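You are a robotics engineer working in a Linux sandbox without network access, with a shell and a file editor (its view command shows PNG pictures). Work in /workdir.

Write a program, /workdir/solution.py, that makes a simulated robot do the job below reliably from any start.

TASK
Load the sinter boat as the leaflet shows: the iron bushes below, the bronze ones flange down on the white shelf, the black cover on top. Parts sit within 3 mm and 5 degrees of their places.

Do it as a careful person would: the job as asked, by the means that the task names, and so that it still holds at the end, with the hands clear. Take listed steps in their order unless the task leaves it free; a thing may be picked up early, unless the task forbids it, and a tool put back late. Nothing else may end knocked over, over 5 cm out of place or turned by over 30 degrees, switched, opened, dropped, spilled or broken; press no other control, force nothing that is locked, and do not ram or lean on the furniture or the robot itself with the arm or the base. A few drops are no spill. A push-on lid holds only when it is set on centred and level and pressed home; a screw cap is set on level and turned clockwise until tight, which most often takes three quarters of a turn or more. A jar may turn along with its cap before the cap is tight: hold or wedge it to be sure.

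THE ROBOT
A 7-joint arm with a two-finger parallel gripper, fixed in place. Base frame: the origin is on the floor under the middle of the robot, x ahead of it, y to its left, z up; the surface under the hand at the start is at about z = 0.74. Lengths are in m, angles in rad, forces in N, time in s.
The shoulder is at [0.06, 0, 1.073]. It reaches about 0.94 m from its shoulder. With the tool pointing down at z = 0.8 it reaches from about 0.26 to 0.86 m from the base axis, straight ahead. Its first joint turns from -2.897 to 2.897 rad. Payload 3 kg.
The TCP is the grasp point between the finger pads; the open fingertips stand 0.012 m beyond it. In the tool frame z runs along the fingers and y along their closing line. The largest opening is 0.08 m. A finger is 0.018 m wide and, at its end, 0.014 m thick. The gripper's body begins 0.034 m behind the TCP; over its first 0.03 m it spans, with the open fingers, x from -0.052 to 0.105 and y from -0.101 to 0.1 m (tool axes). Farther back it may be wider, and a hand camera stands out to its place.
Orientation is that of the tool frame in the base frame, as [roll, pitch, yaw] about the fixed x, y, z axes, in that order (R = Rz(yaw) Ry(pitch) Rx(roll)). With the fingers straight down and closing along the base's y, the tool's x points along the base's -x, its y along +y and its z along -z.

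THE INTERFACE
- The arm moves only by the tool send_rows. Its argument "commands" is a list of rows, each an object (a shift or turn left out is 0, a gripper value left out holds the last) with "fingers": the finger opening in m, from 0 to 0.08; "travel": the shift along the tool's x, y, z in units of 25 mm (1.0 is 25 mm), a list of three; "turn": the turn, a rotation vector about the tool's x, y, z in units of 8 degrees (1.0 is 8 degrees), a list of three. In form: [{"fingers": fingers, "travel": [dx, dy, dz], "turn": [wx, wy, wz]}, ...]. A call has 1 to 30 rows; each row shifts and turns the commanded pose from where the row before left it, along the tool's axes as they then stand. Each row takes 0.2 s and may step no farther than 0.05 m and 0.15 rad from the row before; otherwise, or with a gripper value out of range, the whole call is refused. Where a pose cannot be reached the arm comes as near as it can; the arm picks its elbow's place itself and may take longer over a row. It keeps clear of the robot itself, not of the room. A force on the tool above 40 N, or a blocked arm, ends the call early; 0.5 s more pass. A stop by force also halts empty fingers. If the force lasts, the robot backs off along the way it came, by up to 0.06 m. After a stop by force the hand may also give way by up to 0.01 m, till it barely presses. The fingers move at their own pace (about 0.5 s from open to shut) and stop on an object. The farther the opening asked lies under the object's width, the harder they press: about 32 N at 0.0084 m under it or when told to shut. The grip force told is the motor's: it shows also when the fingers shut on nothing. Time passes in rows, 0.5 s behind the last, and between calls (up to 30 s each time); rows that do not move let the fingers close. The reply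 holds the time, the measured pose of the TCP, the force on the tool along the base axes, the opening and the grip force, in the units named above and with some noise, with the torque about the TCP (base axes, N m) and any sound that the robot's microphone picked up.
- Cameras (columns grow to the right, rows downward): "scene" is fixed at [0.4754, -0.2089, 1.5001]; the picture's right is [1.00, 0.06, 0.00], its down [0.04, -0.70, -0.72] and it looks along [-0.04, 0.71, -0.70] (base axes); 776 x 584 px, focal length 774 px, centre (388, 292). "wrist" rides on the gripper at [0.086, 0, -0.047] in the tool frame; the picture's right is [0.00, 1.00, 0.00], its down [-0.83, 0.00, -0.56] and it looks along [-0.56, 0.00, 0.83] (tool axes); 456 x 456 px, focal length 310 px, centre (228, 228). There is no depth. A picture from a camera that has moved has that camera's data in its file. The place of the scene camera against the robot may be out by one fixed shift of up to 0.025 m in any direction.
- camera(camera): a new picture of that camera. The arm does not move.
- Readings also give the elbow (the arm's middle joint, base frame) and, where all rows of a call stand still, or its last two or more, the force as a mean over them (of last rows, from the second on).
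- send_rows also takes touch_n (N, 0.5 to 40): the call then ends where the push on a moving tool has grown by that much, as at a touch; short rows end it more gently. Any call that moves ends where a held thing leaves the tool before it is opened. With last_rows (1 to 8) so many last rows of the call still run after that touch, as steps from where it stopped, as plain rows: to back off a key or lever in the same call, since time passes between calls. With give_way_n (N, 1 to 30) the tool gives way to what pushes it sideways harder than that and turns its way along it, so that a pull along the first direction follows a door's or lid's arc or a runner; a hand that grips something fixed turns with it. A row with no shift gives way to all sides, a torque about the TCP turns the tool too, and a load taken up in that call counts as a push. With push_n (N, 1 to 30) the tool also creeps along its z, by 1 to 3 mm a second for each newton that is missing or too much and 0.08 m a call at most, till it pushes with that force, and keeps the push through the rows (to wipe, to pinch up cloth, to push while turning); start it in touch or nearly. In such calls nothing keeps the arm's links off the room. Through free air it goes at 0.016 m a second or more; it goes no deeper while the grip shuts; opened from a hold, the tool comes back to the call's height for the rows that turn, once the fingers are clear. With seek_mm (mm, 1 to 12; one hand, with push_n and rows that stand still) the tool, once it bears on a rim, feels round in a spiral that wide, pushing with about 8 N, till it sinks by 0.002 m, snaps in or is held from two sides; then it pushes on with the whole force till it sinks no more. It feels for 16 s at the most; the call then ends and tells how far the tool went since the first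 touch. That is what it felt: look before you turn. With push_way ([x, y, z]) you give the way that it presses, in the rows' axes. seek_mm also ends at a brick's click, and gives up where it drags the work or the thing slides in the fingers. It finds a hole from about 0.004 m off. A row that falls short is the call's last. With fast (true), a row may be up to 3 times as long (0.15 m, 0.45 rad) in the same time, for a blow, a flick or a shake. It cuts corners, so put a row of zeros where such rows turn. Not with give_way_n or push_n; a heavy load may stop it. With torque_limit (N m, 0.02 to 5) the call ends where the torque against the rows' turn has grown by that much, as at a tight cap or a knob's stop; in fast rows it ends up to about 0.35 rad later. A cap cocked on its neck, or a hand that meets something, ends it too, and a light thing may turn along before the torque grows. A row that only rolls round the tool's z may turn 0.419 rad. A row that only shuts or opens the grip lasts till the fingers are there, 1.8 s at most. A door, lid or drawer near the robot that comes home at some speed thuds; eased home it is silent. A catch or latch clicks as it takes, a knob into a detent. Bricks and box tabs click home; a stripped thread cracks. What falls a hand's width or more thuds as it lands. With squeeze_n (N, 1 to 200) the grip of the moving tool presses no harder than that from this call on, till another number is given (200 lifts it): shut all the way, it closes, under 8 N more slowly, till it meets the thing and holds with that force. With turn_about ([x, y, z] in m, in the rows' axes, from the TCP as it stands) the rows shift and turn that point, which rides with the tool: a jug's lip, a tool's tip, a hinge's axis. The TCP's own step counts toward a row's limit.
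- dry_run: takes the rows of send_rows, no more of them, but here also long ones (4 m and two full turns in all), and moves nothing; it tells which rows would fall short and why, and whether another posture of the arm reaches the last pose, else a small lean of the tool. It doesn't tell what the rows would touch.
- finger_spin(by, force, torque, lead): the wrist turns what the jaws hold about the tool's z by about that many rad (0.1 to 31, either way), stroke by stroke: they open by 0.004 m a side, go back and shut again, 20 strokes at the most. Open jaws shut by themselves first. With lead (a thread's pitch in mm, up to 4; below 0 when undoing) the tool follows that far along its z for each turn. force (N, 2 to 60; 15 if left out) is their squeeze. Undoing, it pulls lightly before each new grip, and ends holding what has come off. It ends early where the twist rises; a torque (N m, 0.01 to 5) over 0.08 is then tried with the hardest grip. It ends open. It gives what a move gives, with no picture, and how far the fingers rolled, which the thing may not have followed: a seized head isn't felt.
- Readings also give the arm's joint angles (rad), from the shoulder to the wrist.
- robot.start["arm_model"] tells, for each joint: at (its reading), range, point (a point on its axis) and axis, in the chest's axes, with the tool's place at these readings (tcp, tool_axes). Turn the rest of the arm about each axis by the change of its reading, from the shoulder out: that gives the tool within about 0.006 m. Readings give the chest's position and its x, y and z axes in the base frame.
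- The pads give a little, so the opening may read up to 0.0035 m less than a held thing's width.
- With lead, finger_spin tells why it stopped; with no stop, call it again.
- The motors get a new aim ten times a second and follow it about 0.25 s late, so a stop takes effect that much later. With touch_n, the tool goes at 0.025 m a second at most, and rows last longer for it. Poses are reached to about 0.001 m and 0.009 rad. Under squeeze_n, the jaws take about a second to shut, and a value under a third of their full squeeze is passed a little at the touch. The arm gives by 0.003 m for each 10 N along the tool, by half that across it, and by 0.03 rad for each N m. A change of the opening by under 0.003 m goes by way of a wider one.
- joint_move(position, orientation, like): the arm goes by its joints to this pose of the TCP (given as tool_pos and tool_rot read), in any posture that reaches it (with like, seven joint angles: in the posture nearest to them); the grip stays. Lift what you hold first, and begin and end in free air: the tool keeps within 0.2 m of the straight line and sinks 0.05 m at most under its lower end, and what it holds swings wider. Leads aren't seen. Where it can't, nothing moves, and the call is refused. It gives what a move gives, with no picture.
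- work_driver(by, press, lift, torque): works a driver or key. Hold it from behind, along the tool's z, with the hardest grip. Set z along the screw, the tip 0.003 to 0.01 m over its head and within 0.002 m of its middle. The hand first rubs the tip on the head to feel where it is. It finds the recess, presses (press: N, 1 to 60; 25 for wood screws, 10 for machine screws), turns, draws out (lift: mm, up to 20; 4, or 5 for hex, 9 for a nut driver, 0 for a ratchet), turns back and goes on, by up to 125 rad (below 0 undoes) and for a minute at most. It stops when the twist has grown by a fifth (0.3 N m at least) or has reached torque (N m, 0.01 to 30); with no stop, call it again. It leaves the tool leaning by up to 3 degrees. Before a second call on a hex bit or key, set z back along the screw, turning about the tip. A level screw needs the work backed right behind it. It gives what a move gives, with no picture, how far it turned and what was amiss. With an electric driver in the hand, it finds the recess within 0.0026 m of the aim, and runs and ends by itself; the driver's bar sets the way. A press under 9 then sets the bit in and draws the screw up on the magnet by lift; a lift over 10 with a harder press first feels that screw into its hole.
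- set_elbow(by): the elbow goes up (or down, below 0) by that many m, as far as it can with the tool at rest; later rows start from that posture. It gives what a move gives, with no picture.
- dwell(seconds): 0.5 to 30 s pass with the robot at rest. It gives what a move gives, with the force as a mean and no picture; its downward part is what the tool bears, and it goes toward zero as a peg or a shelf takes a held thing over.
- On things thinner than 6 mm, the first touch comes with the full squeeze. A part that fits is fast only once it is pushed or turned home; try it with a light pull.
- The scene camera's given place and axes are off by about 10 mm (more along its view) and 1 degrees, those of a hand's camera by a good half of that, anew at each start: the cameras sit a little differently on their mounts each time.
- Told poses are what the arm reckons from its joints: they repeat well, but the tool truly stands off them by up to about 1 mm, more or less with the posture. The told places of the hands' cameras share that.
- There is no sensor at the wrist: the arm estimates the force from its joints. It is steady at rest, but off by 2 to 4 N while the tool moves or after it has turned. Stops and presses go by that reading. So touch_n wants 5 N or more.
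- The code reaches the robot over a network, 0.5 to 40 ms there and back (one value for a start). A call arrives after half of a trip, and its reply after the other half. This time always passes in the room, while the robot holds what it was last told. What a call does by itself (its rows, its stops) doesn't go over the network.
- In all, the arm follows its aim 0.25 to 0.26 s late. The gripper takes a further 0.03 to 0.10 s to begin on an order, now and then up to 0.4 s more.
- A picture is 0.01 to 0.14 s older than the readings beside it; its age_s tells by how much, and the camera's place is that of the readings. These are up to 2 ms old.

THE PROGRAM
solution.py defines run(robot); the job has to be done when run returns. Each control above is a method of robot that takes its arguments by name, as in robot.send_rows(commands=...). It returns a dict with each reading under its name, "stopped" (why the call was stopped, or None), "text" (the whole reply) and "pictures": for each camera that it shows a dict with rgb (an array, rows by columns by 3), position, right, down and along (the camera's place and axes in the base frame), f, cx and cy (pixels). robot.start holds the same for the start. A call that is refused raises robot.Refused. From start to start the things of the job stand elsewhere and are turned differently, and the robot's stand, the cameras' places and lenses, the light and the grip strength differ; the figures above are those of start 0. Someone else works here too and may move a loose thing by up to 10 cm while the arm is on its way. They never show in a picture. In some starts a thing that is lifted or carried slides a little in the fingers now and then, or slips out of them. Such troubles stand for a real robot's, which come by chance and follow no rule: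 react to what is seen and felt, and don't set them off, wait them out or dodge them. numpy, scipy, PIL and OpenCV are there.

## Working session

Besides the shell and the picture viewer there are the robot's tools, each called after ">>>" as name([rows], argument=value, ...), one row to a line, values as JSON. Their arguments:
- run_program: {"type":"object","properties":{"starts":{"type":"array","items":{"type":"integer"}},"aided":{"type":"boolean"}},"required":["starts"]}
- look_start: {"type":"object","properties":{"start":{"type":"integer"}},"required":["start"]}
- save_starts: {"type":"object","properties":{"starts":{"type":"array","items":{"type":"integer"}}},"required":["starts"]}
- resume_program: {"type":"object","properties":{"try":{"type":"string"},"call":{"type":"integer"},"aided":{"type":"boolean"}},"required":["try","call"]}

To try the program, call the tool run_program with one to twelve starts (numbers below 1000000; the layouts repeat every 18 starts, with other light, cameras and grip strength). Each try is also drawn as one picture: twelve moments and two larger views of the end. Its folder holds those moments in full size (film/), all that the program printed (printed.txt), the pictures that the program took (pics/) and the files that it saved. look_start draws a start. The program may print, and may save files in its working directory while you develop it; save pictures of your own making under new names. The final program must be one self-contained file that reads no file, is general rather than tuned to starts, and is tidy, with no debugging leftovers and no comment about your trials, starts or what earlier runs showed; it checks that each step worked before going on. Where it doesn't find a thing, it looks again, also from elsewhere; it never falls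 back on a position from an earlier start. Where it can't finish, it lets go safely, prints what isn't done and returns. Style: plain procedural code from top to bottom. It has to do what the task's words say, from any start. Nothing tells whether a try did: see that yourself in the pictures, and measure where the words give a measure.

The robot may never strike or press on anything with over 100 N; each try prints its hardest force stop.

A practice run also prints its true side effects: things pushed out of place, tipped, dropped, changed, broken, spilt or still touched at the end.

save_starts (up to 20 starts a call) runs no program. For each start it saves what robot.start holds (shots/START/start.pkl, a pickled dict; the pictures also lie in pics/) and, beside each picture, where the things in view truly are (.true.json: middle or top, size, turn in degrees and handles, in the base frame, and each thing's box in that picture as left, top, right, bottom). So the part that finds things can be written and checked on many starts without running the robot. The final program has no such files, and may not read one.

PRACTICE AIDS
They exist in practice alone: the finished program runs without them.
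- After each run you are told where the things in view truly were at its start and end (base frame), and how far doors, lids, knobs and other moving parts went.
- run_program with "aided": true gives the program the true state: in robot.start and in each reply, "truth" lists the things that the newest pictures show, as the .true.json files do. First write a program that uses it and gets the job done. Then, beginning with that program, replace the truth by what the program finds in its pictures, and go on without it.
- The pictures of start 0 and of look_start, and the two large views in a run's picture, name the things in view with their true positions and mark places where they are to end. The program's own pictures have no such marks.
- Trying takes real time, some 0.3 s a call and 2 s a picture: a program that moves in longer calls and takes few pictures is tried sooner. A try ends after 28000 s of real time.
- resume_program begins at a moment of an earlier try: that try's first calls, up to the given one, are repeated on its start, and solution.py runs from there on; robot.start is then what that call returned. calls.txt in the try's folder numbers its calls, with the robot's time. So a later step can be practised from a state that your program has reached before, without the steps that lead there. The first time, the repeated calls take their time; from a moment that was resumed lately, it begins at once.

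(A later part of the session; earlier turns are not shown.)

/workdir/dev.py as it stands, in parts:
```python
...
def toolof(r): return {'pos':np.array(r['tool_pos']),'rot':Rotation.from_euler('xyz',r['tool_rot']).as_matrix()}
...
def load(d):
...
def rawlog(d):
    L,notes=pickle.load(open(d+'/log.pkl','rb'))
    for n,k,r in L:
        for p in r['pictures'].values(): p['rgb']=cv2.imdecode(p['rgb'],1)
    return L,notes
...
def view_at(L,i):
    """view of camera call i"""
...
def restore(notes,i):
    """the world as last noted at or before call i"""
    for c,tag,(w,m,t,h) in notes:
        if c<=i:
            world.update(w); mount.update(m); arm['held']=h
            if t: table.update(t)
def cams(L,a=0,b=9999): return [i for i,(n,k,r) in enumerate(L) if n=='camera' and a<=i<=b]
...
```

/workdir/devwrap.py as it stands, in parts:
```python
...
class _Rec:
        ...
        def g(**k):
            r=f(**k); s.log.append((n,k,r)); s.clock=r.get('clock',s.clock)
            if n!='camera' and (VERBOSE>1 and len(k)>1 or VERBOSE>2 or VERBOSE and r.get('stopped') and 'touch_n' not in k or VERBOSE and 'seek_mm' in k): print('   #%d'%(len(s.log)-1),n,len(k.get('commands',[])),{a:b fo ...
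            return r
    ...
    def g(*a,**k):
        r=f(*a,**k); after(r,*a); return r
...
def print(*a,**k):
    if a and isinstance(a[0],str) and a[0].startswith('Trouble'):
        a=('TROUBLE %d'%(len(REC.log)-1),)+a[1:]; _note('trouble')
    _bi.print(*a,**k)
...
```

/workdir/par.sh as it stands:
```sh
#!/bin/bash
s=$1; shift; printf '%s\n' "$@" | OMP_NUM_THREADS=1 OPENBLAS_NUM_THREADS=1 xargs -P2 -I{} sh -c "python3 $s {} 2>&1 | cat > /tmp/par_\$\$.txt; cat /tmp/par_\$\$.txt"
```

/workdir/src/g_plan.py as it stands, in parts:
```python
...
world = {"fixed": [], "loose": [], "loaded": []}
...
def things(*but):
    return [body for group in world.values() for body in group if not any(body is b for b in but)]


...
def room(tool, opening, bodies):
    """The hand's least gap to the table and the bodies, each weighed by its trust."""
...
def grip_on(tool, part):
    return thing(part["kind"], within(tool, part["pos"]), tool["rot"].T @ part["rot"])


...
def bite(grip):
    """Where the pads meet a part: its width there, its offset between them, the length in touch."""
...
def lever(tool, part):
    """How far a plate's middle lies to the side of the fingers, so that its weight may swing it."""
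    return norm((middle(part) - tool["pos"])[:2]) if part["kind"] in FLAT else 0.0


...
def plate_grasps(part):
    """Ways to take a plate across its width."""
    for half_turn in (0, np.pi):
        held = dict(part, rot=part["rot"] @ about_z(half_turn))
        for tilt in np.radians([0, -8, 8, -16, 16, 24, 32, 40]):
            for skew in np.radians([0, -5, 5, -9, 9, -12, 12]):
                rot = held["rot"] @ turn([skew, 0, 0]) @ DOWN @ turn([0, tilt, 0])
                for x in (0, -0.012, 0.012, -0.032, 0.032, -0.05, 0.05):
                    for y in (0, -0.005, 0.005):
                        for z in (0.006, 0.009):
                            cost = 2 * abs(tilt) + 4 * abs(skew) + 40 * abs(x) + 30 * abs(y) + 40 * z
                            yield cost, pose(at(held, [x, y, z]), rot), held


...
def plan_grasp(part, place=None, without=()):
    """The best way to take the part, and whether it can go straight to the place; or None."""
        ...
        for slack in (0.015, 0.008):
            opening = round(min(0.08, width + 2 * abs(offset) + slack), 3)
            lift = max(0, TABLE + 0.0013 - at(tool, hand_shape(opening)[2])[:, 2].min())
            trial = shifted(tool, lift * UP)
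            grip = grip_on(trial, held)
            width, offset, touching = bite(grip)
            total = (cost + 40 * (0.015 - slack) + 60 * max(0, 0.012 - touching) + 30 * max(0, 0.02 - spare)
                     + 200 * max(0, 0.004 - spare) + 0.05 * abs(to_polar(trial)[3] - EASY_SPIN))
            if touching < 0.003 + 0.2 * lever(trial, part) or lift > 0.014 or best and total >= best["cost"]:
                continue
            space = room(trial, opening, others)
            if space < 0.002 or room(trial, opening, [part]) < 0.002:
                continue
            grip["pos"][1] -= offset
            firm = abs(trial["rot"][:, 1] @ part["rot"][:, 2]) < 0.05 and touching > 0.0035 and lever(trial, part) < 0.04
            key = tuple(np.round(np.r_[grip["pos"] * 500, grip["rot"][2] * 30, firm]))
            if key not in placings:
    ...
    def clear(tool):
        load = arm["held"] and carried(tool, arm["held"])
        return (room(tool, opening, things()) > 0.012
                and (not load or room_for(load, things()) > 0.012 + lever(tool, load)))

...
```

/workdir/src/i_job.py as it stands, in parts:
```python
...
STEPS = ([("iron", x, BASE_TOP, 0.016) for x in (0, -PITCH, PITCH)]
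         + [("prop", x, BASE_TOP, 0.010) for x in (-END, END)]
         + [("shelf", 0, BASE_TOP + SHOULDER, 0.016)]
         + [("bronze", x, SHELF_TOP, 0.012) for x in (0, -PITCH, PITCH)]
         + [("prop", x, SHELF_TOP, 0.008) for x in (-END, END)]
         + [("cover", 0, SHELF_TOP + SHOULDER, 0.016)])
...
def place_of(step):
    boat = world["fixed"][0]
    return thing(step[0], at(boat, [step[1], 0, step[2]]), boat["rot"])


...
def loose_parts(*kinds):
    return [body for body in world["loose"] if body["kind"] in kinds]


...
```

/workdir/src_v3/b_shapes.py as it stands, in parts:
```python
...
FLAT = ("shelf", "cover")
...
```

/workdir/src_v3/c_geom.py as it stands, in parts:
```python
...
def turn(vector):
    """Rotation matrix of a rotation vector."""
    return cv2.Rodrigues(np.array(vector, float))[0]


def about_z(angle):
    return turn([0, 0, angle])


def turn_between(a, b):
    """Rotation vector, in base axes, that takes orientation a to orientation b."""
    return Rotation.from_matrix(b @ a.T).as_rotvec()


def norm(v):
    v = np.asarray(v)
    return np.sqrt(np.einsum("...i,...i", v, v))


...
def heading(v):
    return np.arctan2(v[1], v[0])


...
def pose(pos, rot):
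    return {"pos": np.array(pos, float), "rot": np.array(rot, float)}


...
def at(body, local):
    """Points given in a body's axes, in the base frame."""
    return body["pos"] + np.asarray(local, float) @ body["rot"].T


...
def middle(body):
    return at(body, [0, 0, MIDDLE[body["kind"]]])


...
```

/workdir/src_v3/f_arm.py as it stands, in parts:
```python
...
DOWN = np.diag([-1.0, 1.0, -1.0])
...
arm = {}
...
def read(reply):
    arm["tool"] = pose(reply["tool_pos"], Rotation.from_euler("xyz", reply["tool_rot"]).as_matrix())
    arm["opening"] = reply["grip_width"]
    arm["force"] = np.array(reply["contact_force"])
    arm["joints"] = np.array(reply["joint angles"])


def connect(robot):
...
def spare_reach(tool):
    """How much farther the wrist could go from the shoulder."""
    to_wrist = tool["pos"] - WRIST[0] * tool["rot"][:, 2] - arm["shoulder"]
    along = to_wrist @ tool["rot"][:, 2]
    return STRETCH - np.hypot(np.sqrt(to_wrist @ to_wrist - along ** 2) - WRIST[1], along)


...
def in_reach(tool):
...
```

>>> run_program(starts=[217,220,221,222,224,227,229,232], aided=true)

```text
start 217: the program ran to its end; ended at 615 s after 294 calls; force stops 0; side effects: none; picture: runs/031_start217/film.png
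truly, at the start (base frame, m): long iron bush middle [0.739, 0.222, 0.76], turned -149.0 degrees; flanged bronze bush middle [0.785, 0.353, 0.754], turned 26.0 degrees; long iron bush middle [0.844, 0.401, 0.754], turned -24.0 degrees; flanged bronze bush middle [0.766, 0.048, 0.751], turned -87.0 degrees; long iron bush middle [0.45, 0.239, 0.754], turned 33.0 degrees; flanged bronze bush middle [0.65, 0.202, 0.757], turned 51.0 degrees; ceramic prop middle [0.493, 0.114, 0.77], turned -160.0 degrees; ceramic prop middle [0.518, 0.068, 0.77], turned -145.0 degrees; ceramic prop middle [0.491, -0.097, 0.77], turned 144.0 degrees; ceramic prop middle [0.557, -0.262, 0.77], turned -154.0 degrees; ceramic shelf middle [0.694, -0.389, 0.76], turned 91.0 degrees; graphite cover middle [0.758, -0.276, 0.758], turned -81.0 degrees; sinter boat base middle [0.65, 0.015, 0.76], turned -90.0 degrees; plate rest middle [0.713, -0.284, 0.747], turned -81.0 degrees
truly, at the end (base frame, m): long iron bush middle [0.651, 0.015, 0.774], turned -167.0 degrees; flanged bronze bush middle [0.651, -0.03, 0.823], turned -53.0 degrees; long iron bush middle [0.651, -0.032, 0.774], turned -140.0 degrees; flanged bronze bush middle [0.651, 0.061, 0.823], turned -151.0 degrees; long iron bush middle [0.651, 0.061, 0.774], turned -4.0 degrees; flanged bronze bush middle [0.651, 0.015, 0.823], turned 2.0 degrees; ceramic prop middle [0.651, -0.073, 0.842], turned -175.0 degrees; ceramic prop middle [0.651, 0.104, 0.79], turned -152.0 degrees; ceramic prop middle [0.651, -0.073, 0.79], turned 157.0 degrees; ceramic prop middle [0.65, 0.104, 0.842], turned -125.0 degrees; ceramic shelf middle [0.651, 0.015, 0.814], turned 90.0 degrees; graphite cover middle [0.651, 0.015, 0.86], turned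 -90.0 degrees; sinter boat base middle [0.65, 0.015, 0.76], turned -90.0 degrees; plate rest middle [0.712, -0.283, 0.747], turned -81.0 degrees
TROUBLE 67 a move stopped: self-made drop
TROUBLE 85 a move stopped: stopped in row 20: the held thing left the tool; the commanded pose is now the measured one
TROUBLE 215 the bronze is not where it was
Done: all twelve parts were seen at their places.
clock 615 real 623 cpu 86 calls 295

start 220: the program ran to its end; ended at 1096 s after 477 calls; force stops 0; side effects: none; picture: runs/031_start220/film.png
truly, at the start (base frame, m): long iron bush middle [0.43, 0.118, 0.754], turned -27.0 degrees; flanged bronze bush middle [0.625, 0.14, 0.755], turned -98.0 degrees; long iron bush middle [0.635, 0.38, 0.76], turned -54.0 degrees; flanged bronze bush middle [0.7, 0.007, 0.751], turned 13.0 degrees; long iron bush middle [0.747, 0.277, 0.76], turned -156.0 degrees; flanged bronze bush middle [0.61, 0.311, 0.755], turned -144.0 degrees; ceramic prop middle [0.762, -0.04, 0.77], turned 85.0 degrees; ceramic prop middle [0.743, -0.081, 0.77], turned -70.0 degrees; ceramic prop middle [0.581, -0.279, 0.77], turned 80.0 degrees; ceramic prop middle [0.505, -0.439, 0.77], turned 152.0 degrees; ceramic shelf middle [0.448, -0.263, 0.75], turned 124.0 degrees; graphite cover middle [0.745, -0.293, 0.758], turned -89.0 degrees; sinter boat base middle [0.6, -0.035, 0.76], turned -90.0 degrees; bush carrier tray middle [0.702, 0.27, 0.743], turned -1.0 degrees
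truly, at the end (base frame, m): long iron bush middle [0.601, -0.081, 0.774], turned -40.0 degrees; flanged bronze bush middle [0.602, -0.081, 0.823], turned -20.0 degrees; long iron bush middle [0.601, -0.035, 0.774], turned -87.0 degrees; flanged bronze bush middle [0.602, -0.035, 0.823], turned -63.0 degrees; long iron bush middle [0.601, 0.011, 0.774], turned -162.0 degrees; flanged bronze bush middle [0.602, 0.011, 0.823], turned 146.0 degrees; ceramic prop middle [0.601, 0.053, 0.842], turned 164.0 degrees; ceramic prop middle [0.601, -0.123, 0.842], turned -66.0 degrees; ceramic prop middle [0.601, -0.123, 0.79], turned 108.0 degrees; ceramic prop middle [0.601, 0.053, 0.79], turned -163.0 degrees; ceramic shelf middle [0.602, -0.036, 0.814], turned 90.0 degrees; graphite cover middle [0.602, -0.035, 0.86], turned -90.0 degrees; sinter boat base middle [0.6, -0.035, 0.76], turned -90.0 degrees; bush carrier tray middle [0.702, 0.27, 0.743], turned -1.0 degrees
TROUBLE 47 a move stopped: self-made drop
TROUBLE 70 the part has slipped out
TROUBLE 91 a move stopped: self-made drop
TROUBLE 236 a move stopped: stopped in row 7: the held thing left the tool; the commanded pose is now the measured one
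TROUBLE 272 a move stopped: stopped in row 8: the held thing left the tool; the commanded pose is now the measured one
TROUBLE 289 a move stopped: self-made drop
TROUBLE 305 the bronze is not where it was
TROUBLE 337 a move stopped: self-made drop
Done: all twelve parts were seen at their places.
clock 1096 real 1082 cpu 245 calls 478

start 221: the program ran to its end; ended at 649 s after 310 calls; force stops 0; side effects: none; picture: runs/031_start221/film.png
truly, at the start (base frame, m): long iron bush middle [0.812, -0.134, 0.754], turned 116.0 degrees; flanged bronze bush middle [0.65, 0.16, 0.755], turned 70.0 degrees; long iron bush middle [0.48, 0.133, 0.754], turned 124.0 degrees; flanged bronze bush middle [0.717, 0.107, 0.751], turned 140.0 degrees; long iron bush middle [0.767, 0.034, 0.754], turned -144.0 degrees; flanged bronze bush middle [0.803, 0.148, 0.751], turned -174.0 degrees; ceramic prop middle [0.541, 0.014, 0.77], turned 86.0 degrees; ceramic prop middle [0.754, -0.042, 0.77], turned 116.0 degrees; ceramic prop middle [0.547, -0.17, 0.77], turned 33.0 degrees; ceramic prop middle [0.496, -0.424, 0.77], turned -131.0 degrees; ceramic shelf middle [0.71, -0.308, 0.764], turned -101.0 degrees; graphite cover middle [0.799, -0.326, 0.758], turned -101.0 degrees
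truly, at the end (base frame, m): long iron bush middle [0.651, -0.081, 0.774], turned 149.0 degrees; flanged bronze bush middle [0.651, -0.082, 0.823], turned -113.0 degrees; long iron bush middle [0.65, 0.011, 0.774], turned 106.0 degrees; flanged bronze bush middle [0.652, -0.036, 0.823], turned 146.0 degrees; long iron bush middle [0.651, -0.036, 0.774], turned -114.0 degrees; flanged bronze bush middle [0.651, 0.009, 0.823], turned -111.0 degrees; ceramic prop middle [0.651, 0.052, 0.842], turned 144.0 degrees; ceramic prop middle [0.651, -0.123, 0.842], turned 32.0 degrees; ceramic prop middle [0.651, 0.053, 0.79], turned 53.0 degrees; ceramic prop middle [0.65, -0.123, 0.79], turned -86.0 degrees; ceramic shelf middle [0.651, -0.036, 0.814], turned -90.0 degrees; graphite cover middle [0.652, -0.035, 0.86], turned -90.0 degrees
TROUBLE 48 a move stopped: self-made drop
TROUBLE 65 a move stopped: self-made drop
TROUBLE 113 a move stopped: self-made drop
TROUBLE 161 a move stopped: self-made drop
Done: all twelve parts were seen at their places.
clock 649 real 648 cpu 90 calls 311

start 222: the program ran to its end; ended at 673 s after 324 calls; force stops 0; side effects: none; picture: runs/031_start222/film.png
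truly, at the start (base frame, m): long iron bush middle [0.734, 0.072, 0.754], turned -61.0 degrees; flanged bronze bush middle [0.731, -0.01, 0.751], turned 107.0 degrees; long iron bush middle [0.5, 0.034, 0.754], turned -80.0 degrees; flanged bronze bush middle [0.771, -0.081, 0.751], turned -143.0 degrees; long iron bush middle [0.532, 0.382, 0.76], turned -92.0 degrees; flanged bronze bush middle [0.603, 0.232, 0.757], turned 73.0 degrees; ceramic prop middle [0.496, 0.084, 0.77], turned -116.0 degrees; ceramic prop middle [0.677, 0.064, 0.77], turned 146.0 degrees; ceramic prop middle [0.471, -0.075, 0.77], turned -60.0 degrees; ceramic prop middle [0.792, -0.197, 0.77], turned -106.0 degrees; ceramic shelf middle [0.631, -0.307, 0.764], turned -117.0 degrees; graphite cover middle [0.711, -0.347, 0.758], turned -117.0 degrees; sinter boat base middle [0.6, -0.035, 0.76], turned -90.0 degrees; bush carrier tray middle [0.571, 0.286, 0.743], turned 17.0 degrees
truly, at the end (base frame, m): long iron bush middle [0.6, -0.081, 0.774], turned -7.0 degrees; flanged bronze bush middle [0.6, 0.01, 0.823], turned 48.0 degrees; long iron bush middle [0.6, 0.01, 0.774], turned -130.0 degrees; flanged bronze bush middle [0.6, -0.082, 0.823], turned -62.0 degrees; long iron bush middle [0.6, -0.035, 0.774], turned -132.0 degrees; flanged bronze bush middle [0.601, -0.036, 0.823], turned -15.0 degrees; ceramic prop middle [0.6, 0.053, 0.79], turned -127.0 degrees; ceramic prop middle [0.601, -0.124, 0.842], turned 59.0 degrees; ceramic prop middle [0.601, -0.123, 0.79], turned -57.0 degrees; ceramic prop middle [0.6, 0.053, 0.842], turned -16.0 degrees; ceramic shelf middle [0.601, -0.036, 0.814], turned -90.0 degrees; graphite cover middle [0.601, -0.035, 0.86], turned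 -90.0 degrees; sinter boat base middle [0.6, -0.035, 0.76], turned -90.0 degrees; bush carrier tray middle [0.571, 0.286, 0.743], turned 17.0 degrees
TROUBLE 85 a move stopped: self-made drop
TROUBLE 116 a move stopped: stopped in row 7: the held thing left the tool; the commanded pose is now the measured one
TROUBLE 149 a move stopped: stopped in row 10: the held thing left the tool; the commanded pose is now the measured one
TROUBLE 206 a move stopped: self-made drop
Done: all twelve parts were seen at their places.
clock 672 real 704 cpu 114 calls 325

start 224: the program ran to its end; ended at 887 s after 380 calls; force stops 0; side effects: none; picture: runs/031_start224/film.png
truly, at the start (base frame, m): long iron bush middle [0.597, 0.102, 0.754], turned -31.0 degrees; flanged bronze bush middle [0.467, 0.043, 0.751], turned -78.0 degrees; long iron bush middle [0.618, 0.34, 0.76], turned 91.0 degrees; flanged bronze bush middle [0.795, 0.116, 0.751], turned -33.0 degrees; long iron bush middle [0.79, -0.034, 0.754], turned -40.0 degrees; flanged bronze bush middle [0.713, 0.273, 0.755], turned 64.0 degrees; ceramic prop middle [0.744, 0.102, 0.77], turned -13.0 degrees; ceramic prop middle [0.791, -0.468, 0.77], turned 101.0 degrees; ceramic prop middle [0.652, -0.411, 0.77], turned 44.0 degrees; ceramic prop middle [0.436, -0.359, 0.77], turned 9.0 degrees; ceramic shelf middle [0.721, -0.33, 0.764], turned -92.0 degrees; graphite cover middle [0.811, -0.332, 0.758], turned -92.0 degrees; sinter boat base middle [0.65, -0.035, 0.76], turned -90.0 degrees; bush carrier tray middle [0.618, 0.25, 0.743], turned -6.0 degrees
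truly, at the end (base frame, m): long iron bush middle [0.651, -0.081, 0.774], turned 83.0 degrees; flanged bronze bush middle [0.651, -0.036, 0.823], turned -84.0 degrees; long iron bush middle [0.65, -0.034, 0.774], turned -13.0 degrees; flanged bronze bush middle [0.65, -0.082, 0.823], turned -83.0 degrees; long iron bush middle [0.651, 0.011, 0.774], turned 49.0 degrees; flanged bronze bush middle [0.652, 0.011, 0.823], turned -23.0 degrees; ceramic prop middle [0.651, 0.053, 0.79], turned -21.0 degrees; ceramic prop middle [0.652, -0.124, 0.842], turned 59.0 degrees; ceramic prop middle [0.651, 0.052, 0.842], turned 79.0 degrees; ceramic prop middle [0.651, -0.123, 0.79], turned 53.0 degrees; ceramic shelf middle [0.651, -0.036, 0.814], turned -90.0 degrees; graphite cover middle [0.652, -0.036, 0.86], turned -90.0 degrees; sinter boat base middle [0.651, -0.035, 0.76], turned -90.0 degrees; bush carrier tray middle [0.618, 0.25, 0.743], turned -6.0 degrees
TROUBLE 69 a move stopped: self-made drop
TROUBLE 107 the iron is not where it was
TROUBLE 149 a move stopped: self-made drop
TROUBLE 271 a move stopped: self-made drop
Done: all twelve parts were seen at their places.
clock 887 real 922 cpu 189 calls 381

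start 227: the program ran to its end; ended at 978 s after 411 calls; force stops 0; side effects: none; picture: runs/031_start227/film.png
truly, at the start (base frame, m): long iron bush middle [0.746, 0.055, 0.754], turned -164.0 degrees; flanged bronze bush middle [0.746, -0.205, 0.751], turned 7.0 degrees; long iron bush middle [0.643, 0.044, 0.76], turned -54.0 degrees; flanged bronze bush middle [0.819, 0.148, 0.751], turned 146.0 degrees; long iron bush middle [0.663, -0.054, 0.76], turned -130.0 degrees; flanged bronze bush middle [0.507, -0.128, 0.751], turned -87.0 degrees; ceramic prop middle [0.725, -0.379, 0.77], turned 21.0 degrees; ceramic prop middle [0.444, -0.233, 0.77], turned -176.0 degrees; ceramic prop middle [0.697, -0.321, 0.77], turned 106.0 degrees; ceramic prop middle [0.449, -0.377, 0.77], turned -165.0 degrees; ceramic shelf middle [0.523, -0.63, 0.758], turned 144.0 degrees; graphite cover middle [0.612, -0.508, 0.758], turned -66.0 degrees; sinter boat base middle [0.6, -0.235, 0.76], turned -90.0 degrees; plate rest middle [0.571, -0.526, 0.747], turned -66.0 degrees
truly, at the end (base frame, m): long iron bush middle [0.601, -0.235, 0.774], turned -167.0 degrees; flanged bronze bush middle [0.601, -0.282, 0.823], turned 69.0 degrees; long iron bush middle [0.601, -0.281, 0.774], turned 135.0 degrees; flanged bronze bush middle [0.6, -0.236, 0.823], turned 135.0 degrees; long iron bush middle [0.6, -0.189, 0.774], turned 130.0 degrees; flanged bronze bush middle [0.6, -0.19, 0.823], turned -71.0 degrees; ceramic prop middle [0.601, -0.323, 0.842], turned 66.0 degrees; ceramic prop middle [0.6, -0.147, 0.79], turned -145.0 degrees; ceramic prop middle [0.6, -0.323, 0.79], turned 133.0 degrees; ceramic prop middle [0.6, -0.147, 0.842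], turned -121.0 degrees; ceramic shelf middle [0.601, -0.236, 0.814], turned -90.0 degrees; graphite cover middle [0.601, -0.234, 0.86], turned -90.0 degrees; sinter boat base middle [0.6, -0.235, 0.76], turned -90.0 degrees; plate rest middle [0.571, -0.525, 0.747], turned -66.0 degrees
TROUBLE 57 a move stopped: self-made drop
TROUBLE 92 a move stopped: stopped in row 9: the held thing left the tool; the commanded pose is now the measured one
TROUBLE 115 a move stopped: self-made drop
TROUBLE 138 a move stopped: self-made drop
TROUBLE 302 the fingers did not shut on the bronze
TROUBLE 349 a move stopped: self-made drop
Done: all twelve parts were seen at their places.
clock 978 real 953 cpu 192 calls 412

start 229: the program ran to its end; ended at 1070 s after 463 calls; force stops 0; side effects: none; picture: runs/031_start229/film.png
truly, at the start (base frame, m): long iron bush middle [0.82, -0.042, 0.754], turned -137.0 degrees; flanged bronze bush middle [0.675, 0.335, 0.757], turned 86.0 degrees; long iron bush middle [0.473, 0.117, 0.754], turned -158.0 degrees; flanged bronze bush middle [0.85, 0.406, 0.751], turned 46.0 degrees; long iron bush middle [0.8, 0.077, 0.754], turned -131.0 degrees; flanged bronze bush middle [0.503, 0.176, 0.751], turned -106.0 degrees; ceramic prop middle [0.528, 0.017, 0.77], turned 112.0 degrees; ceramic prop middle [0.55, -0.197, 0.77], turned -5.0 degrees; ceramic prop middle [0.605, -0.212, 0.77], turned -62.0 degrees; ceramic prop middle [0.478, 0.011, 0.77], turned 142.0 degrees; ceramic shelf middle [0.561, -0.38, 0.75], turned 123.0 degrees; graphite cover middle [0.797, -0.216, 0.758], turned -90.0 degrees
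truly, at the end (base frame, m): long iron bush middle [0.65, 0.061, 0.774], turned -115.0 degrees; flanged bronze bush middle [0.649, 0.013, 0.823], turned 57.0 degrees; long iron bush middle [0.649, -0.031, 0.774], turned 15.0 degrees; flanged bronze bush middle [0.649, -0.033, 0.823], turned -74.0 degrees; long iron bush middle [0.65, 0.016, 0.774], turned -63.0 degrees; flanged bronze bush middle [0.649, 0.06, 0.823], turned -128.0 degrees; ceramic prop middle [0.648, -0.074, 0.842], turned 169.0 degrees; ceramic prop middle [0.65, 0.103, 0.79], turned 47.0 degrees; ceramic prop middle [0.649, -0.073, 0.79], turned -41.0 degrees; ceramic prop middle [0.649, 0.103, 0.842], turned -174.0 degrees; ceramic shelf middle [0.649, 0.014, 0.814], turned 90.0 degrees; graphite cover middle [0.649, 0.015, 0.86], turned -91.0 degrees
TROUBLE 52 a move stopped: self-made drop
TROUBLE 69 a move stopped: self-made drop
TROUBLE 85 a move stopped: stopped in row 14: the held thing left the tool; the commanded pose is now the measured one
TROUBLE 121 a move stopped: self-made drop
TROUBLE 148 the iron is not where it was
TROUBLE 175 the iron is not where it was
TROUBLE 263 a move stopped: stopped in row 8: the held thing left the tool; the commanded pose is now the measured one
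TROUBLE 286 a move stopped: self-made drop
TROUBLE 310 a move stopped: stopped in row 3: the held thing left the tool; the commanded pose is now the measured one
Done: all twelve parts were seen at their places.
clock 1070 real 1015 cpu 231 calls 464

start 232: the program ran to its end; ended at 1165 s after 518 calls; force stops 0; side effects: none; picture: runs/031_start232/film.png
truly, at the start (base frame, m): long iron bush middle [0.601, 0.356, 0.754], turned 67.0 degrees; flanged bronze bush middle [0.789, 0.006, 0.751], turned 113.0 degrees; long iron bush middle [0.569, -0.133, 0.754], turned 165.0 degrees; flanged bronze bush middle [0.764, 0.201, 0.757], turned -147.0 degrees; long iron bush middle [0.665, 0.098, 0.76], turned -16.0 degrees; flanged bronze bush middle [0.644, 0.199, 0.757], turned 45.0 degrees; ceramic prop middle [0.537, -0.185, 0.77], turned 44.0 degrees; ceramic prop middle [0.457, -0.159, 0.77], turned 76.0 degrees; ceramic prop middle [0.459, -0.389, 0.77], turned 161.0 degrees; ceramic prop middle [0.729, -0.5, 0.77], turned 180.0 degrees; ceramic shelf middle [0.725, -0.345, 0.764], turned -84.0 degrees; graphite cover middle [0.814, -0.336, 0.758], turned -84.0 degrees; sinter boat base middle [0.65, -0.085, 0.76], turned -90.0 degrees
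truly, at the end (base frame, m): long iron bush middle [0.651, -0.085, 0.774], turned 35.0 degrees; flanged bronze bush middle [0.651, -0.131, 0.823], turned 67.0 degrees; long iron bush middle [0.65, -0.132, 0.774], turned -150.0 degrees; flanged bronze bush middle [0.65, -0.04, 0.823], turned -165.0 degrees; long iron bush middle [0.651, -0.039, 0.774], turned -24.0 degrees; flanged bronze bush middle [0.65, -0.084, 0.823], turned 22.0 degrees; ceramic prop middle [0.65, -0.174, 0.79], turned 34.0 degrees; ceramic prop middle [0.651, 0.003, 0.842], turned 97.0 degrees; ceramic prop middle [0.651, 0.003, 0.79], turned -155.0 degrees; ceramic prop middle [0.65, -0.174, 0.842], turned -53.0 degrees; ceramic shelf middle [0.65, -0.085, 0.814], turned -90.0 degrees; graphite cover middle [0.82, -0.39, 0.758], turned -85.0 degrees; sinter boat base middle [0.65, -0.085, 0.76], turned -90.0 degrees
ade drop
TROUBLE 111 a move stopped: self-made drop
TROUBLE 196 a move stopped: self-made drop
TROUBLE 278 there is no way to take the cover
TROUBLE 317 there is no way to take the cover
TROUBLE 337 there is no way to take the cover
TROUBLE 357 there is no way to take the cover
TROUBLE 377 there is no way to take the cover
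TROUBLE 397 there is no way to take the cover
TROUBLE 417 there is no way to take the cover
TROUBLE 437 there is no way to take the cover
TROUBLE 457 there is no way to take the cover
TROUBLE 477 there is no way to take the cover
TROUBLE 497 there is no way to take the cover
TROUBLE 517 there is no way to take the cover
Not done: cover
clock 1165 real 979 cpu 142 calls 519
```

```bash
cd /workdir; cut -c1-150 runs/031_start232/out.txt | grep -v "seat\|seen" | tail -32 | head -10; cat > t35.py <<'E'
# plate grasps in the logged states, as the plate was about to be taken
exec(open('dev.py').read())
for d in sys.argv[1:]:
    L,N=pickle.load(open(d+'/log.pkl','rb'))
    p=L[0][2]['pictures']['wrist']; p['rgb']=cv2.imdecode(p['rgb'],1)
    class R: start=L[0][2]
    connect(R); restore(N,38); arm['held']=None; out=[]
    for kind in FLAT:
        world['loose']=[b for b in world['loose'] if b['kind'] not in (('iron',) if kind=='shelf' else ('shelf','prop','bronze'))]
        part=loose_parts(kind)[0]; g=plan_grasp(part,place_of([s for s in STEPS if s[0]==kind][0]))
        if not g: out.append(kind+' NONE %.3f'%norm((part['pos']-arm['shoulder'])[:2])); continue
        G=g['grip']; out.append('%s r%.2f c%.1f tilt %d lever %d touch %d%s'%(kind,norm((part['pos']-arm['shoulder'])[:2]),g['cost'],np.degrees(np.arctan2(G['rot'][0,2],-G['rot'][2,2])),1000*lever(g['tool'],part),1000*bite(G)[2],'' if g['direct'] else ' DETOUR'))
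    print(int(d.split('start')[1])%18,' | '.join(out))
E
python3 - <<'E' > /tmp/dirs
import glob
D={}
for d in sorted(glob.glob('/workdir/runs/0*_start*')):
    n=int(d.split('/')[-1][:3])
    if n in(14,15,16,18,19,20,24,31): D[int(d.split('start')[1])%18]=d
print(' '.join(D[k] for k in sorted(D)))
E
./par.sh t35.py $(cat /tmp/dirs) | sort -n
```

```text
TROUBLE 196 a move stopped: self-made drop
   missing []
#211 t449 bronze (0.765 0.198 0.746) lean 0 s0.78 | cost 0.1 spin 1.6 tilt 0 open 35/19.1
#226 t476 bronze (0.788 0.006 0.740) lean 0 s0.79 | cost 0.1 spin 2.4 tilt 0 open 35/19.3
#241 t503 prop (0.456 -0.159 0.740) lean 0 s0.79 | cost 0.0 spin 1.6 tilt 0 open 37/21.2
#259 t550 prop (0.730 -0.501 0.740) lean 0 s0.75 | cost 0.9 spin 0.0 tilt -15 open 37/21.2
TROUBLE 278 there is no way to take the cover
   missing []
   missing []
TROUBLE 317 there is no way to take the cover
         ~~~~~~~~~~~~~~~~~^^^
         ~~~~~~~~~~~~~~~~~^^^
         ~~~~~~~~~~~~~~~~~^^^
         ~~~~~~~~~~~~~~~~~^^^
         ~~~~~~~~~~~~~~~~~^^^
         ~~~~~~~~~~~~~~~~~^^^
         ~~~~~~~~~~~~~~~~~^^^
         ~~~~~~~~~~~~~~~~~^^^
         ~~~~~~~~~~~~~~~~~^^^
         ~~~~~~~~~~~~~~~~~^^^
         ~~~~~~~~~~~~~~~~~^^^
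    part=loose_parts(kind)[0]; g=plan_grasp(part,place_of([s for s in STEPS if s[0]==kind][0]))
    part=loose_parts(kind)[0]; g=plan_grasp(part,place_of([s for s in STEPS if s[0]==kind][0]))
    part=loose_parts(kind)[0]; g=plan_grasp(part,place_of([s for s in STEPS if s[0]==kind][0]))
    part=loose_parts(kind)[0]; g=plan_grasp(part,place_of([s for s in STEPS if s[0]==kind][0]))
    part=loose_parts(kind)[0]; g=plan_grasp(part,place_of([s for s in STEPS if s[0]==kind][0]))
    part=loose_parts(kind)[0]; g=plan_grasp(part,place_of([s for s in STEPS if s[0]==kind][0]))
    part=loose_parts(kind)[0]; g=plan_grasp(part,place_of([s for s in STEPS if s[0]==kind][0]))
    part=loose_parts(kind)[0]; g=plan_grasp(part,place_of([s for s in STEPS if s[0]==kind][0]))
    part=loose_parts(kind)[0]; g=plan_grasp(part,place_of([s for s in STEPS if s[0]==kind][0]))
    part=loose_parts(kind)[0]; g=plan_grasp(part,place_of([s for s in STEPS if s[0]==kind][0]))
    part=loose_parts(kind)[0]; g=plan_grasp(part,place_of([s for s in STEPS if s[0]==kind][0]))
  File "/workdir/t35.py", line 10, in <module>
  File "/workdir/t35.py", line 10, in <module>
  File "/workdir/t35.py", line 10, in <module>
  File "/workdir/t35.py", line 10, in <module>
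  File "/workdir/t35.py", line 10, in <module>
  File "/workdir/t35.py", line 10, in <module>
  File "/workdir/t35.py", line 10, in <module>
  File "/workdir/t35.py", line 10, in <module>
  File "/workdir/t35.py", line 10, in <module>
  File "/workdir/t35.py", line 10, in <module>
  File "/workdir/t35.py", line 10, in <module>
0 shelf r0.80 c1.3 tilt 8 lever 4 touch 10 | cover r0.73 c0.4 tilt 0 lever 0 touch 20
IndexError: list index out of range
IndexError: list index out of range
IndexError: list index out of range
IndexError: list index out of range
IndexError: list index out of range
IndexError: list index out of range
IndexError: list index out of range
IndexError: list index out of range
IndexError: list index out of range
IndexError: list index out of range
IndexError: list index out of range
Traceback (most recent call last):
Traceback (most recent call last):
Traceback (most recent call last):
Traceback (most recent call last):
Traceback (most recent call last):
Traceback (most recent call last):
Traceback (most recent call last):
Traceback (most recent call last):
Traceback (most recent call last):
Traceback (most recent call last):
Traceback (most recent call last):
2 shelf r0.67 c1.2 tilt 0 lever 4 touch 12 | cover NONE 0.848
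4 shelf r0.47 c0.5 tilt 0 lever 0 touch 12 | cover r0.75 c0.4 tilt 0 lever 0 touch 20
10 shelf r0.59 c0.9 tilt -7 lever 0 touch 10 | cover r0.72 c0.3 tilt 0 lever 0 touch 20
12 shelf r0.68 c0.3 tilt 0 lever 0 touch 20 | cover r0.76 c0.4 tilt 0 lever 0 touch 20
16 shelf r0.75 c0.3 tilt 0 lever 0 touch 20 | cover NONE 0.824
17 shelf r0.77 c0.3 tilt 0 lever 0 touch 20 | cover r0.81 c1.0 tilt 8 lever 0 touch 20
```

```bash
cd /workdir && sed -i 's/restore(N,38)/restore(N,N[0][0])/' t35.py && sed -i 's/0.003 + 0.2 \* lever(trial, part)/0.003 + 0.0 * lever(trial, part)/' src/g_plan.py && ./par.sh t35.py $(cat /tmp/dirs) 2>&1 | sort -n | head -20
```

```text
0 shelf r0.80 c1.3 tilt 8 lever 4 touch 10 | cover r0.73 c0.4 tilt 0 lever 0 touch 20
1 shelf r0.74 c0.6 tilt 0 lever 0 touch 20 | cover r0.75 c0.4 tilt 0 lever 0 touch 20
2 shelf r0.67 c1.2 tilt 0 lever 4 touch 12 | cover NONE 0.848
3 shelf r0.68 c0.3 tilt 0 lever 0 touch 20 | cover r0.76 c0.4 tilt 0 lever 0 touch 20
4 shelf r0.47 c0.5 tilt 0 lever 0 touch 12 | cover r0.75 c0.4 tilt 0 lever 0 touch 20
5 shelf r0.72 c0.4 tilt 0 lever 0 touch 20 | cover r0.81 c1.6 tilt 16 lever 5 touch 21
6 shelf r0.65 c0.2 tilt 0 lever 0 touch 20 | cover r0.74 c0.4 tilt 0 lever 0 touch 20
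7 shelf r0.65 c4.6 tilt 0 lever 0 touch 12 DETOUR | cover r0.77 c0.4 tilt 0 lever 0 touch 20
8 shelf r0.74 c0.3 tilt 0 lever 0 touch 20 | cover r0.82 c2.1 tilt 24 lever 5 touch 20
9 shelf r0.62 c0.5 tilt 0 lever 0 touch 12 | cover r0.77 c1.2 tilt 0 lever 12 touch 20
10 shelf r0.59 c0.9 tilt -7 lever 0 touch 10 | cover r0.72 c0.3 tilt 0 lever 0 touch 20
11 shelf r0.78 c4.9 tilt -7 lever 0 touch 12 DETOUR | cover r0.75 c0.4 tilt 0 lever 0 touch 20
12 shelf r0.68 c0.3 tilt 0 lever 0 touch 20 | cover r0.76 c0.4 tilt 0 lever 0 touch 20
13 shelf r0.63 c0.5 tilt 0 lever 0 touch 16 | cover r0.77 c1.4 tilt -8 lever 12 touch 20
14 shelf r0.62 c0.3 tilt 0 lever 0 touch 20 | cover r0.68 c0.4 tilt 0 lever 0 touch 20
15 shelf r0.43 c6.3 tilt 0 lever 50 touch 12 DETOUR | cover r0.74 c0.4 tilt 0 lever 0 touch 20
16 shelf r0.75 c0.3 tilt 0 lever 0 touch 20 | cover NONE 0.824
17 shelf r0.77 c0.3 tilt 0 lever 0 touch 20 | cover r0.81 c1.0 tilt 8 lever 0 touch 20
```

```bash
cd /workdir && grep -H "cover (" runs/0{14_start2,15_start2,16_start16,21_start146,24_start200}/out.txt | cut -c1-150; grep -H "shelf (" runs/0{18_start15,19_start123}/out.txt | cut -c1-150; python3 - <<'E'
exec(open('dev.py').read())
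for d in ('runs/024_start200','runs/016_start16','runs/019_start123'):
    L,N=pickle.load(open(d+'/log.pkl','rb'))
    for c,tag,(w,m,t,h) in N:
        if tag=='took' and h['kind'] in FLAT: print(d,c,h['kind'],middle(h),h['rot'].T@-h['pos'],bite(h))
E
```

```text
runs/015_start2/out.txt:#233 t463 cover (0.838 0.339 0.753) lean 0 s0.78 | cost 8.1 spin 1.8 tilt 0 open 70/54.2 DETOUR
runs/015_start2/out.txt:#248 t497 cover (0.546 0.166 0.740) lean 0 s0.81 | cost 0.5 spin 0.0 tilt 0 open 69/53.6
runs/016_start16/out.txt:#221 t422 cover (0.814 -0.336 0.754) lean 0 s0.81 | cost 5.2 spin 2.1 tilt 7 open 79/53.8 DETOUR
runs/016_start16/out.txt:#237 t463 cover (0.574 -0.332 0.740) lean 0 s0.84 | cost 0.5 spin 0.0 tilt 0 open 69/53.5
runs/021_start146/out.txt:#174 t643 cover (0.837 0.337 0.753) lean 0 s0.86 | cost 7.7 spin 1.8 tilt 0 open 78/54.3 DETOUR
runs/021_start146/out.txt:#191 t683 cover (0.534 0.163 0.740) lean 0 s0.86 | cost 0.5 spin 0.0 tilt 0 open 69/53.5
runs/024_start200/out.txt:#362 t828 cover (0.837 0.338 0.753) lean 0 s0.84 | cost 7.8 spin 1.8 tilt 0 open 78/54.2 DETOUR
runs/024_start200/out.txt:#379 t864 cover (0.529 0.172 0.740) lean 0 s0.89 | cost 0.4 spin 1.6 tilt 0 open 69/53.8
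runs/019_start123/out.txt:#142 t349 shelf (0.490 -0.007 0.740) lean 0 s0.78 | cost 7.5 spin 1.7 tilt 0 open 72/53.8 DETOUR
runs/019_start123/out.txt:#157 t383 shelf (0.441 -0.226 0.740) lean 0 s0.75 | cost 0.5 spin 3.1 tilt 0 open 69/53.4
runs/024_start200 248 shelf [0.0001 0.     0.0089] [ 0.0001 -0.      0.0129] (np.float64(0.054), np.float64(3.469446951953614e-18), np.float64(0.016))
runs/024_start200 362 cover [0.0783 0.0006 0.0044] [ 0.0783 -0.0006  0.0084] (np.float64(0.054), np.float64(0.0006257378601609229), np.float64(0.02))
runs/024_start200 379 cover [ 0.0004 -0.      0.0089] [0.0004 0.     0.0129] (np.float64(0.054), np.float64(0.0), np.float64(0.016))
runs/016_start16 124 shelf [-0.0002  0.      0.0051] [-0.0002 -0.      0.0091] (np.float64(0.054), np.float64(0.0), np.float64(0.02))
runs/016_start16 221 cover [-0.0001  0.0003  0.0055] [ 0.0007 -0.0003  0.0094] (np.float64(0.054), np.float64(0.00034862297099063147), np.float64(0.02))
runs/016_start16 237 cover [ 0.0004 -0.      0.01  ] [0.0004 0.     0.014 ] (np.float64(0.054000000000000006), np.float64(-1.734723475976807e-18), np.float64(0.012))
runs/019_start123 142 shelf [-0.0782 -0.      0.0099] [-0.0782  0.      0.0139] (np.float64(0.054), np.float64(0.0), np.float64(0.012))
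runs/019_start123 157 shelf [-0.      0.      0.0099] [-0.     -0.      0.0139] (np.float64(0.054), np.float64(0.0), np.float64(0.012))
runs/019_start123 268 cover [-0.0005 -0.      0.0053] [-0.0005  0.      0.0093] (np.float64(0.054), np.float64(0.0), np.float64(0.02))
```

```bash
cd /workdir && sed -i 's/0.003 + 0.0 \* lever(trial, part)/0.003 + 0.1 * lever(trial, part)/; s/(0, -0.012, 0.012, -0.032, 0.032, -0.05, 0.05)/(0, -0.012, 0.012, -0.032, 0.032, -0.078, 0.078)/' src/g_plan.py && python3 - <<'E'
exec(open('dev.py').read())
L,N=pickle.load(open('runs/027_start201/log.pkl','rb'))
for c,tag,(w,m,t,h) in N:
    if tag=='took' and h['kind'] in FLAT: print(c,h['kind'],bite(h))
for d,c in (('runs/016_start16',220),('runs/031_start232',278)):
    L,N=rawlog(d); arm.clear(); view_at(L,cams(L,0,c)[-1]); restore(N,c); arm['held']=None
    part=loose_parts('cover')[0]; print(d,part['pos'],[(b['kind'],b['pos'].round(3).tolist(),round(np.degrees(heading(b['rot'][:,0])))) for b in things() if b['kind'] in('leaflet','rest')])
    if c==220:
        T=toolof(L[220][2]); G=grip_on(part|{},dict(T,kind='x')); print('used',G['pos'],np.degrees(turn_between(DOWN,G['rot'])))
    tool=pose(at(part,G['pos']),part['rot']@G['rot'])
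    print([(b['kind'],round(1000*room(tool,0.079,[b]),1)) for b in things() if room(tool,0.079,[b])<0.008],spare_reach(tool),in_reach(tool))
    R=[]
    for cost,tool,held in plate_grasps(part):
        if spare_reach(tool)>0.001:
            w,o,_=bite(grip_on(tool,part)); op=round(min(0.08,w+2*abs(o)+0.008),3)
            R.append((room(tool,op,things()),cost,grip_on(part,dict(tool,kind='x')),op,tool))
    R.sort(key=lambda r:-r[0])
    for r in R[:3]: print(round(1000*r[0],1),round(r[1],1),r[2]['pos'],r[3],in_reach(r[4]),bite(grip_on(r[4],part))[2],[(b['kind'],round(1000*room(r[4],r[3],[b]),1)) for b in things() if room(r[4],r[3],[b])<0.005])
E
```

```text
65 cover (np.float64(0.054), np.float64(0.0), np.float64(0.002))
runs/016_start16 [ 0.8148 -0.3355  0.7533] [('leaflet', [0.872, -0.079, 0.744], -90), ('rest', [0.77, -0.34, 0.74], 96)]
used [0.0006 0.0048 0.0102] [-4.9257  8.2383 -0.6226]
[('leaflet', np.float64(2.9)), ('rest', np.float64(1.9))] 0.005033753720928957 True
2.9 4.5 [0.078 0.005 0.009] 0.071 True 0.013000000000000001 [('boat', np.float64(4.9)), ('fixture', np.float64(4.9)), ('leaflet', np.float64(2.9)), ('cover', np.float64(4.1)), ('tray', np.float64(4.9)), ('rest', np.float64(4.9)), ('iron', np.float64(4.9)), ('iron', np.float64(4.9)), ('iron', np.float64(4.9)), ('prop', np.float64(4.9)), ('prop', np.float64(4.9)), ('shelf', np.float64(4.9)), ('bronze', np.float64(4.9)), ('bronze', np.float64(4.9)), ('bronze', np.float64(4.9)), ('prop', np.float64(4.9))]
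2.9 4.5 [0.078 0.005 0.009] 0.071 True 0.013000000000000001 [('boat', np.float64(4.9)), ('fixture', np.float64(4.9)), ('leaflet', np.float64(2.9)), ('cover', np.float64(4.1)), ('tray', np.float64(4.9)), ('rest', np.float64(4.9)), ('iron', np.float64(4.9)), ('iron', np.float64(4.9)), ('iron', np.float64(4.9)), ('prop', np.float64(4.9)), ('prop', np.float64(4.9)), ('shelf', np.float64(4.9)), ('bronze', np.float64(4.9)), ('bronze', np.float64(4.9)), ('bronze', np.float64(4.9)), ('prop', np.float64(4.9))]
2.2 4.3 [ 0.078 -0.     0.009] 0.065 True 0.012 [('boat', np.float64(2.4)), ('fixture', np.float64(2.4)), ('leaflet', np.float64(2.2)), ('cover', np.float64(2.4)), ('tray', np.float64(2.4)), ('rest', np.float64(2.4)), ('iron', np.float64(2.4)), ('iron', np.float64(2.4)), ('iron', np.float64(2.4)), ('prop', np.float64(2.4)), ('prop', np.float64(2.4)), ('shelf', np.float64(2.4)), ('bronze', np.float64(2.4)), ('bronze', np.float64(2.4)), ('bronze', np.float64(2.4)), ('prop', np.float64(2.4))]
runs/031_start232 [ 0.8132 -0.3352  0.7529] [('leaflet', [0.871, -0.08, 0.744], -90), ('rest', [0.767, -0.34, 0.741], 96)]
[('leaflet', np.float64(2.5)), ('rest', np.float64(0.7))] 0.005566586440522547 True
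2.5 4.5 [0.078 0.005 0.009] 0.071 True 0.013000000000000001 [('leaflet', np.float64(2.5)), ('cover', np.float64(4.1))]
2.5 4.5 [0.078 0.005 0.009] 0.071 True 0.013000000000000001 [('leaflet', np.float64(2.5)), ('cover', np.float64(4.1))]
1.7 4.3 [0.078 0.    0.009] 0.065 True 0.012 [('boat', np.float64(2.2)), ('fixture', np.float64(2.2)), ('leaflet', np.float64(1.7)), ('cover', np.float64(2.2)), ('tray', np.float64(2.2)), ('rest', np.float64(2.2)), ('iron', np.float64(2.2)), ('iron', np.float64(2.2)), ('iron', np.float64(2.2)), ('prop', np.float64(2.2)), ('prop', np.float64(2.2)), ('shelf', np.float64(2.2)), ('bronze', np.float64(2.2)), ('bronze', np.float64(2.2)), ('bronze', np.float64(2.2)), ('prop', np.float64(2.2)), ('prop', np.float64(2.2))]
```

```bash
cd /workdir && cat > t36.py <<'E'
exec(open('dev.py').read())
rng=np.random.default_rng(0)
d=sys.argv[1]
L,N=pickle.load(open(d+'/log.pkl','rb')); p=L[0][2]['pictures']['wrist']; p['rgb']=cv2.imdecode(p['rgb'],1)
class R: start=L[0][2]
connect(R); restore(N,N[0][0]); world['loose']=loose_parts('cover','tray','rest'); part=loose_parts('cover')[0]; o=things(part); R=[]
for k in range(40000):
    x,y,z,tilt,skew=rng.uniform([-.092,-.009,.004,-25,-16],[.092,.009,.012,40,16]); h=rng.integers(2)
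    held=dict(part,rot=part['rot']@about_z(np.pi*h)); tool=pose(at(held,[x,y,z]),held['rot']@turn([np.radians(skew),0,0])@DOWN@turn([0,np.radians(tilt),0]))
    sp=spare_reach(tool)
    if sp<0.002: continue
    w,of,t=bite(grip_on(tool,part))
    if t<0.003+0.1*lever(tool,part): continue
    op=round(min(0.08,w+2*abs(of)+0.008),3); s=room(tool,op,o)
    if s>0.002 and room(tool,op,[part])>0.002 and in_reach(tool): R.append((s,x,y,z,tilt,skew,h,sp,t))
R.sort(reverse=True); print(d,len(R))
for sel in (lambda r:abs(r[1])<0.045,lambda r:abs(r[1])>0.045):
    for r in [r for r in R if sel(r)][:4]: print('  room %.1f x %.0f y %.0f z %.0f tilt %.0f skew %.0f h%d spare %.0f touch %.0f'%(1000*r[0],1000*r[1],1000*r[2],1000*r[3],r[4],r[5],r[6],1000*r[7],1000*r[8]))
E
./par.sh t36.py runs/031_start232 runs/024_start200
```

```text
runs/024_start200 16
  room 6.7 x -75 y -8 z 9 tilt -5 skew 7 h1 spare 3 touch 14
  room 6.1 x 78 y -0 z 10 tilt 2 skew -10 h0 spare 2 touch 12
  room 4.9 x -74 y -6 z 9 tilt -8 skew 7 h1 spare 3 touch 13
  room 4.8 x 79 y 4 z 9 tilt 9 skew -7 h0 spare 3 touch 14
runs/031_start232 9
  room 2.4 x 13 y -8 z 12 tilt -7 skew 6 h1 spare 4 touch 8
  room 2.2 x 1 y -8 z 11 tilt -13 skew 5 h1 spare 14 touch 12
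  room 2.1 x -32 y 6 z 10 tilt 26 skew -2 h0 spare 7 touch 16
  room 2.1 x 28 y -3 z 11 tilt -23 skew 3 h1 spare 3 touch 13
  room 3.6 x 87 y 8 z 9 tilt 0 skew -10 h0 spare 50 touch 12
  room 3.1 x -86 y -7 z 9 tilt -6 skew 9 h1 spare 53 touch 12
  room 2.4 x -82 y -8 z 8 tilt 2 skew 9 h1 spare 42 touch 12
  room 2.3 x 72 y 7 z 9 tilt -1 skew -9 h0 spare 39 touch 12
```

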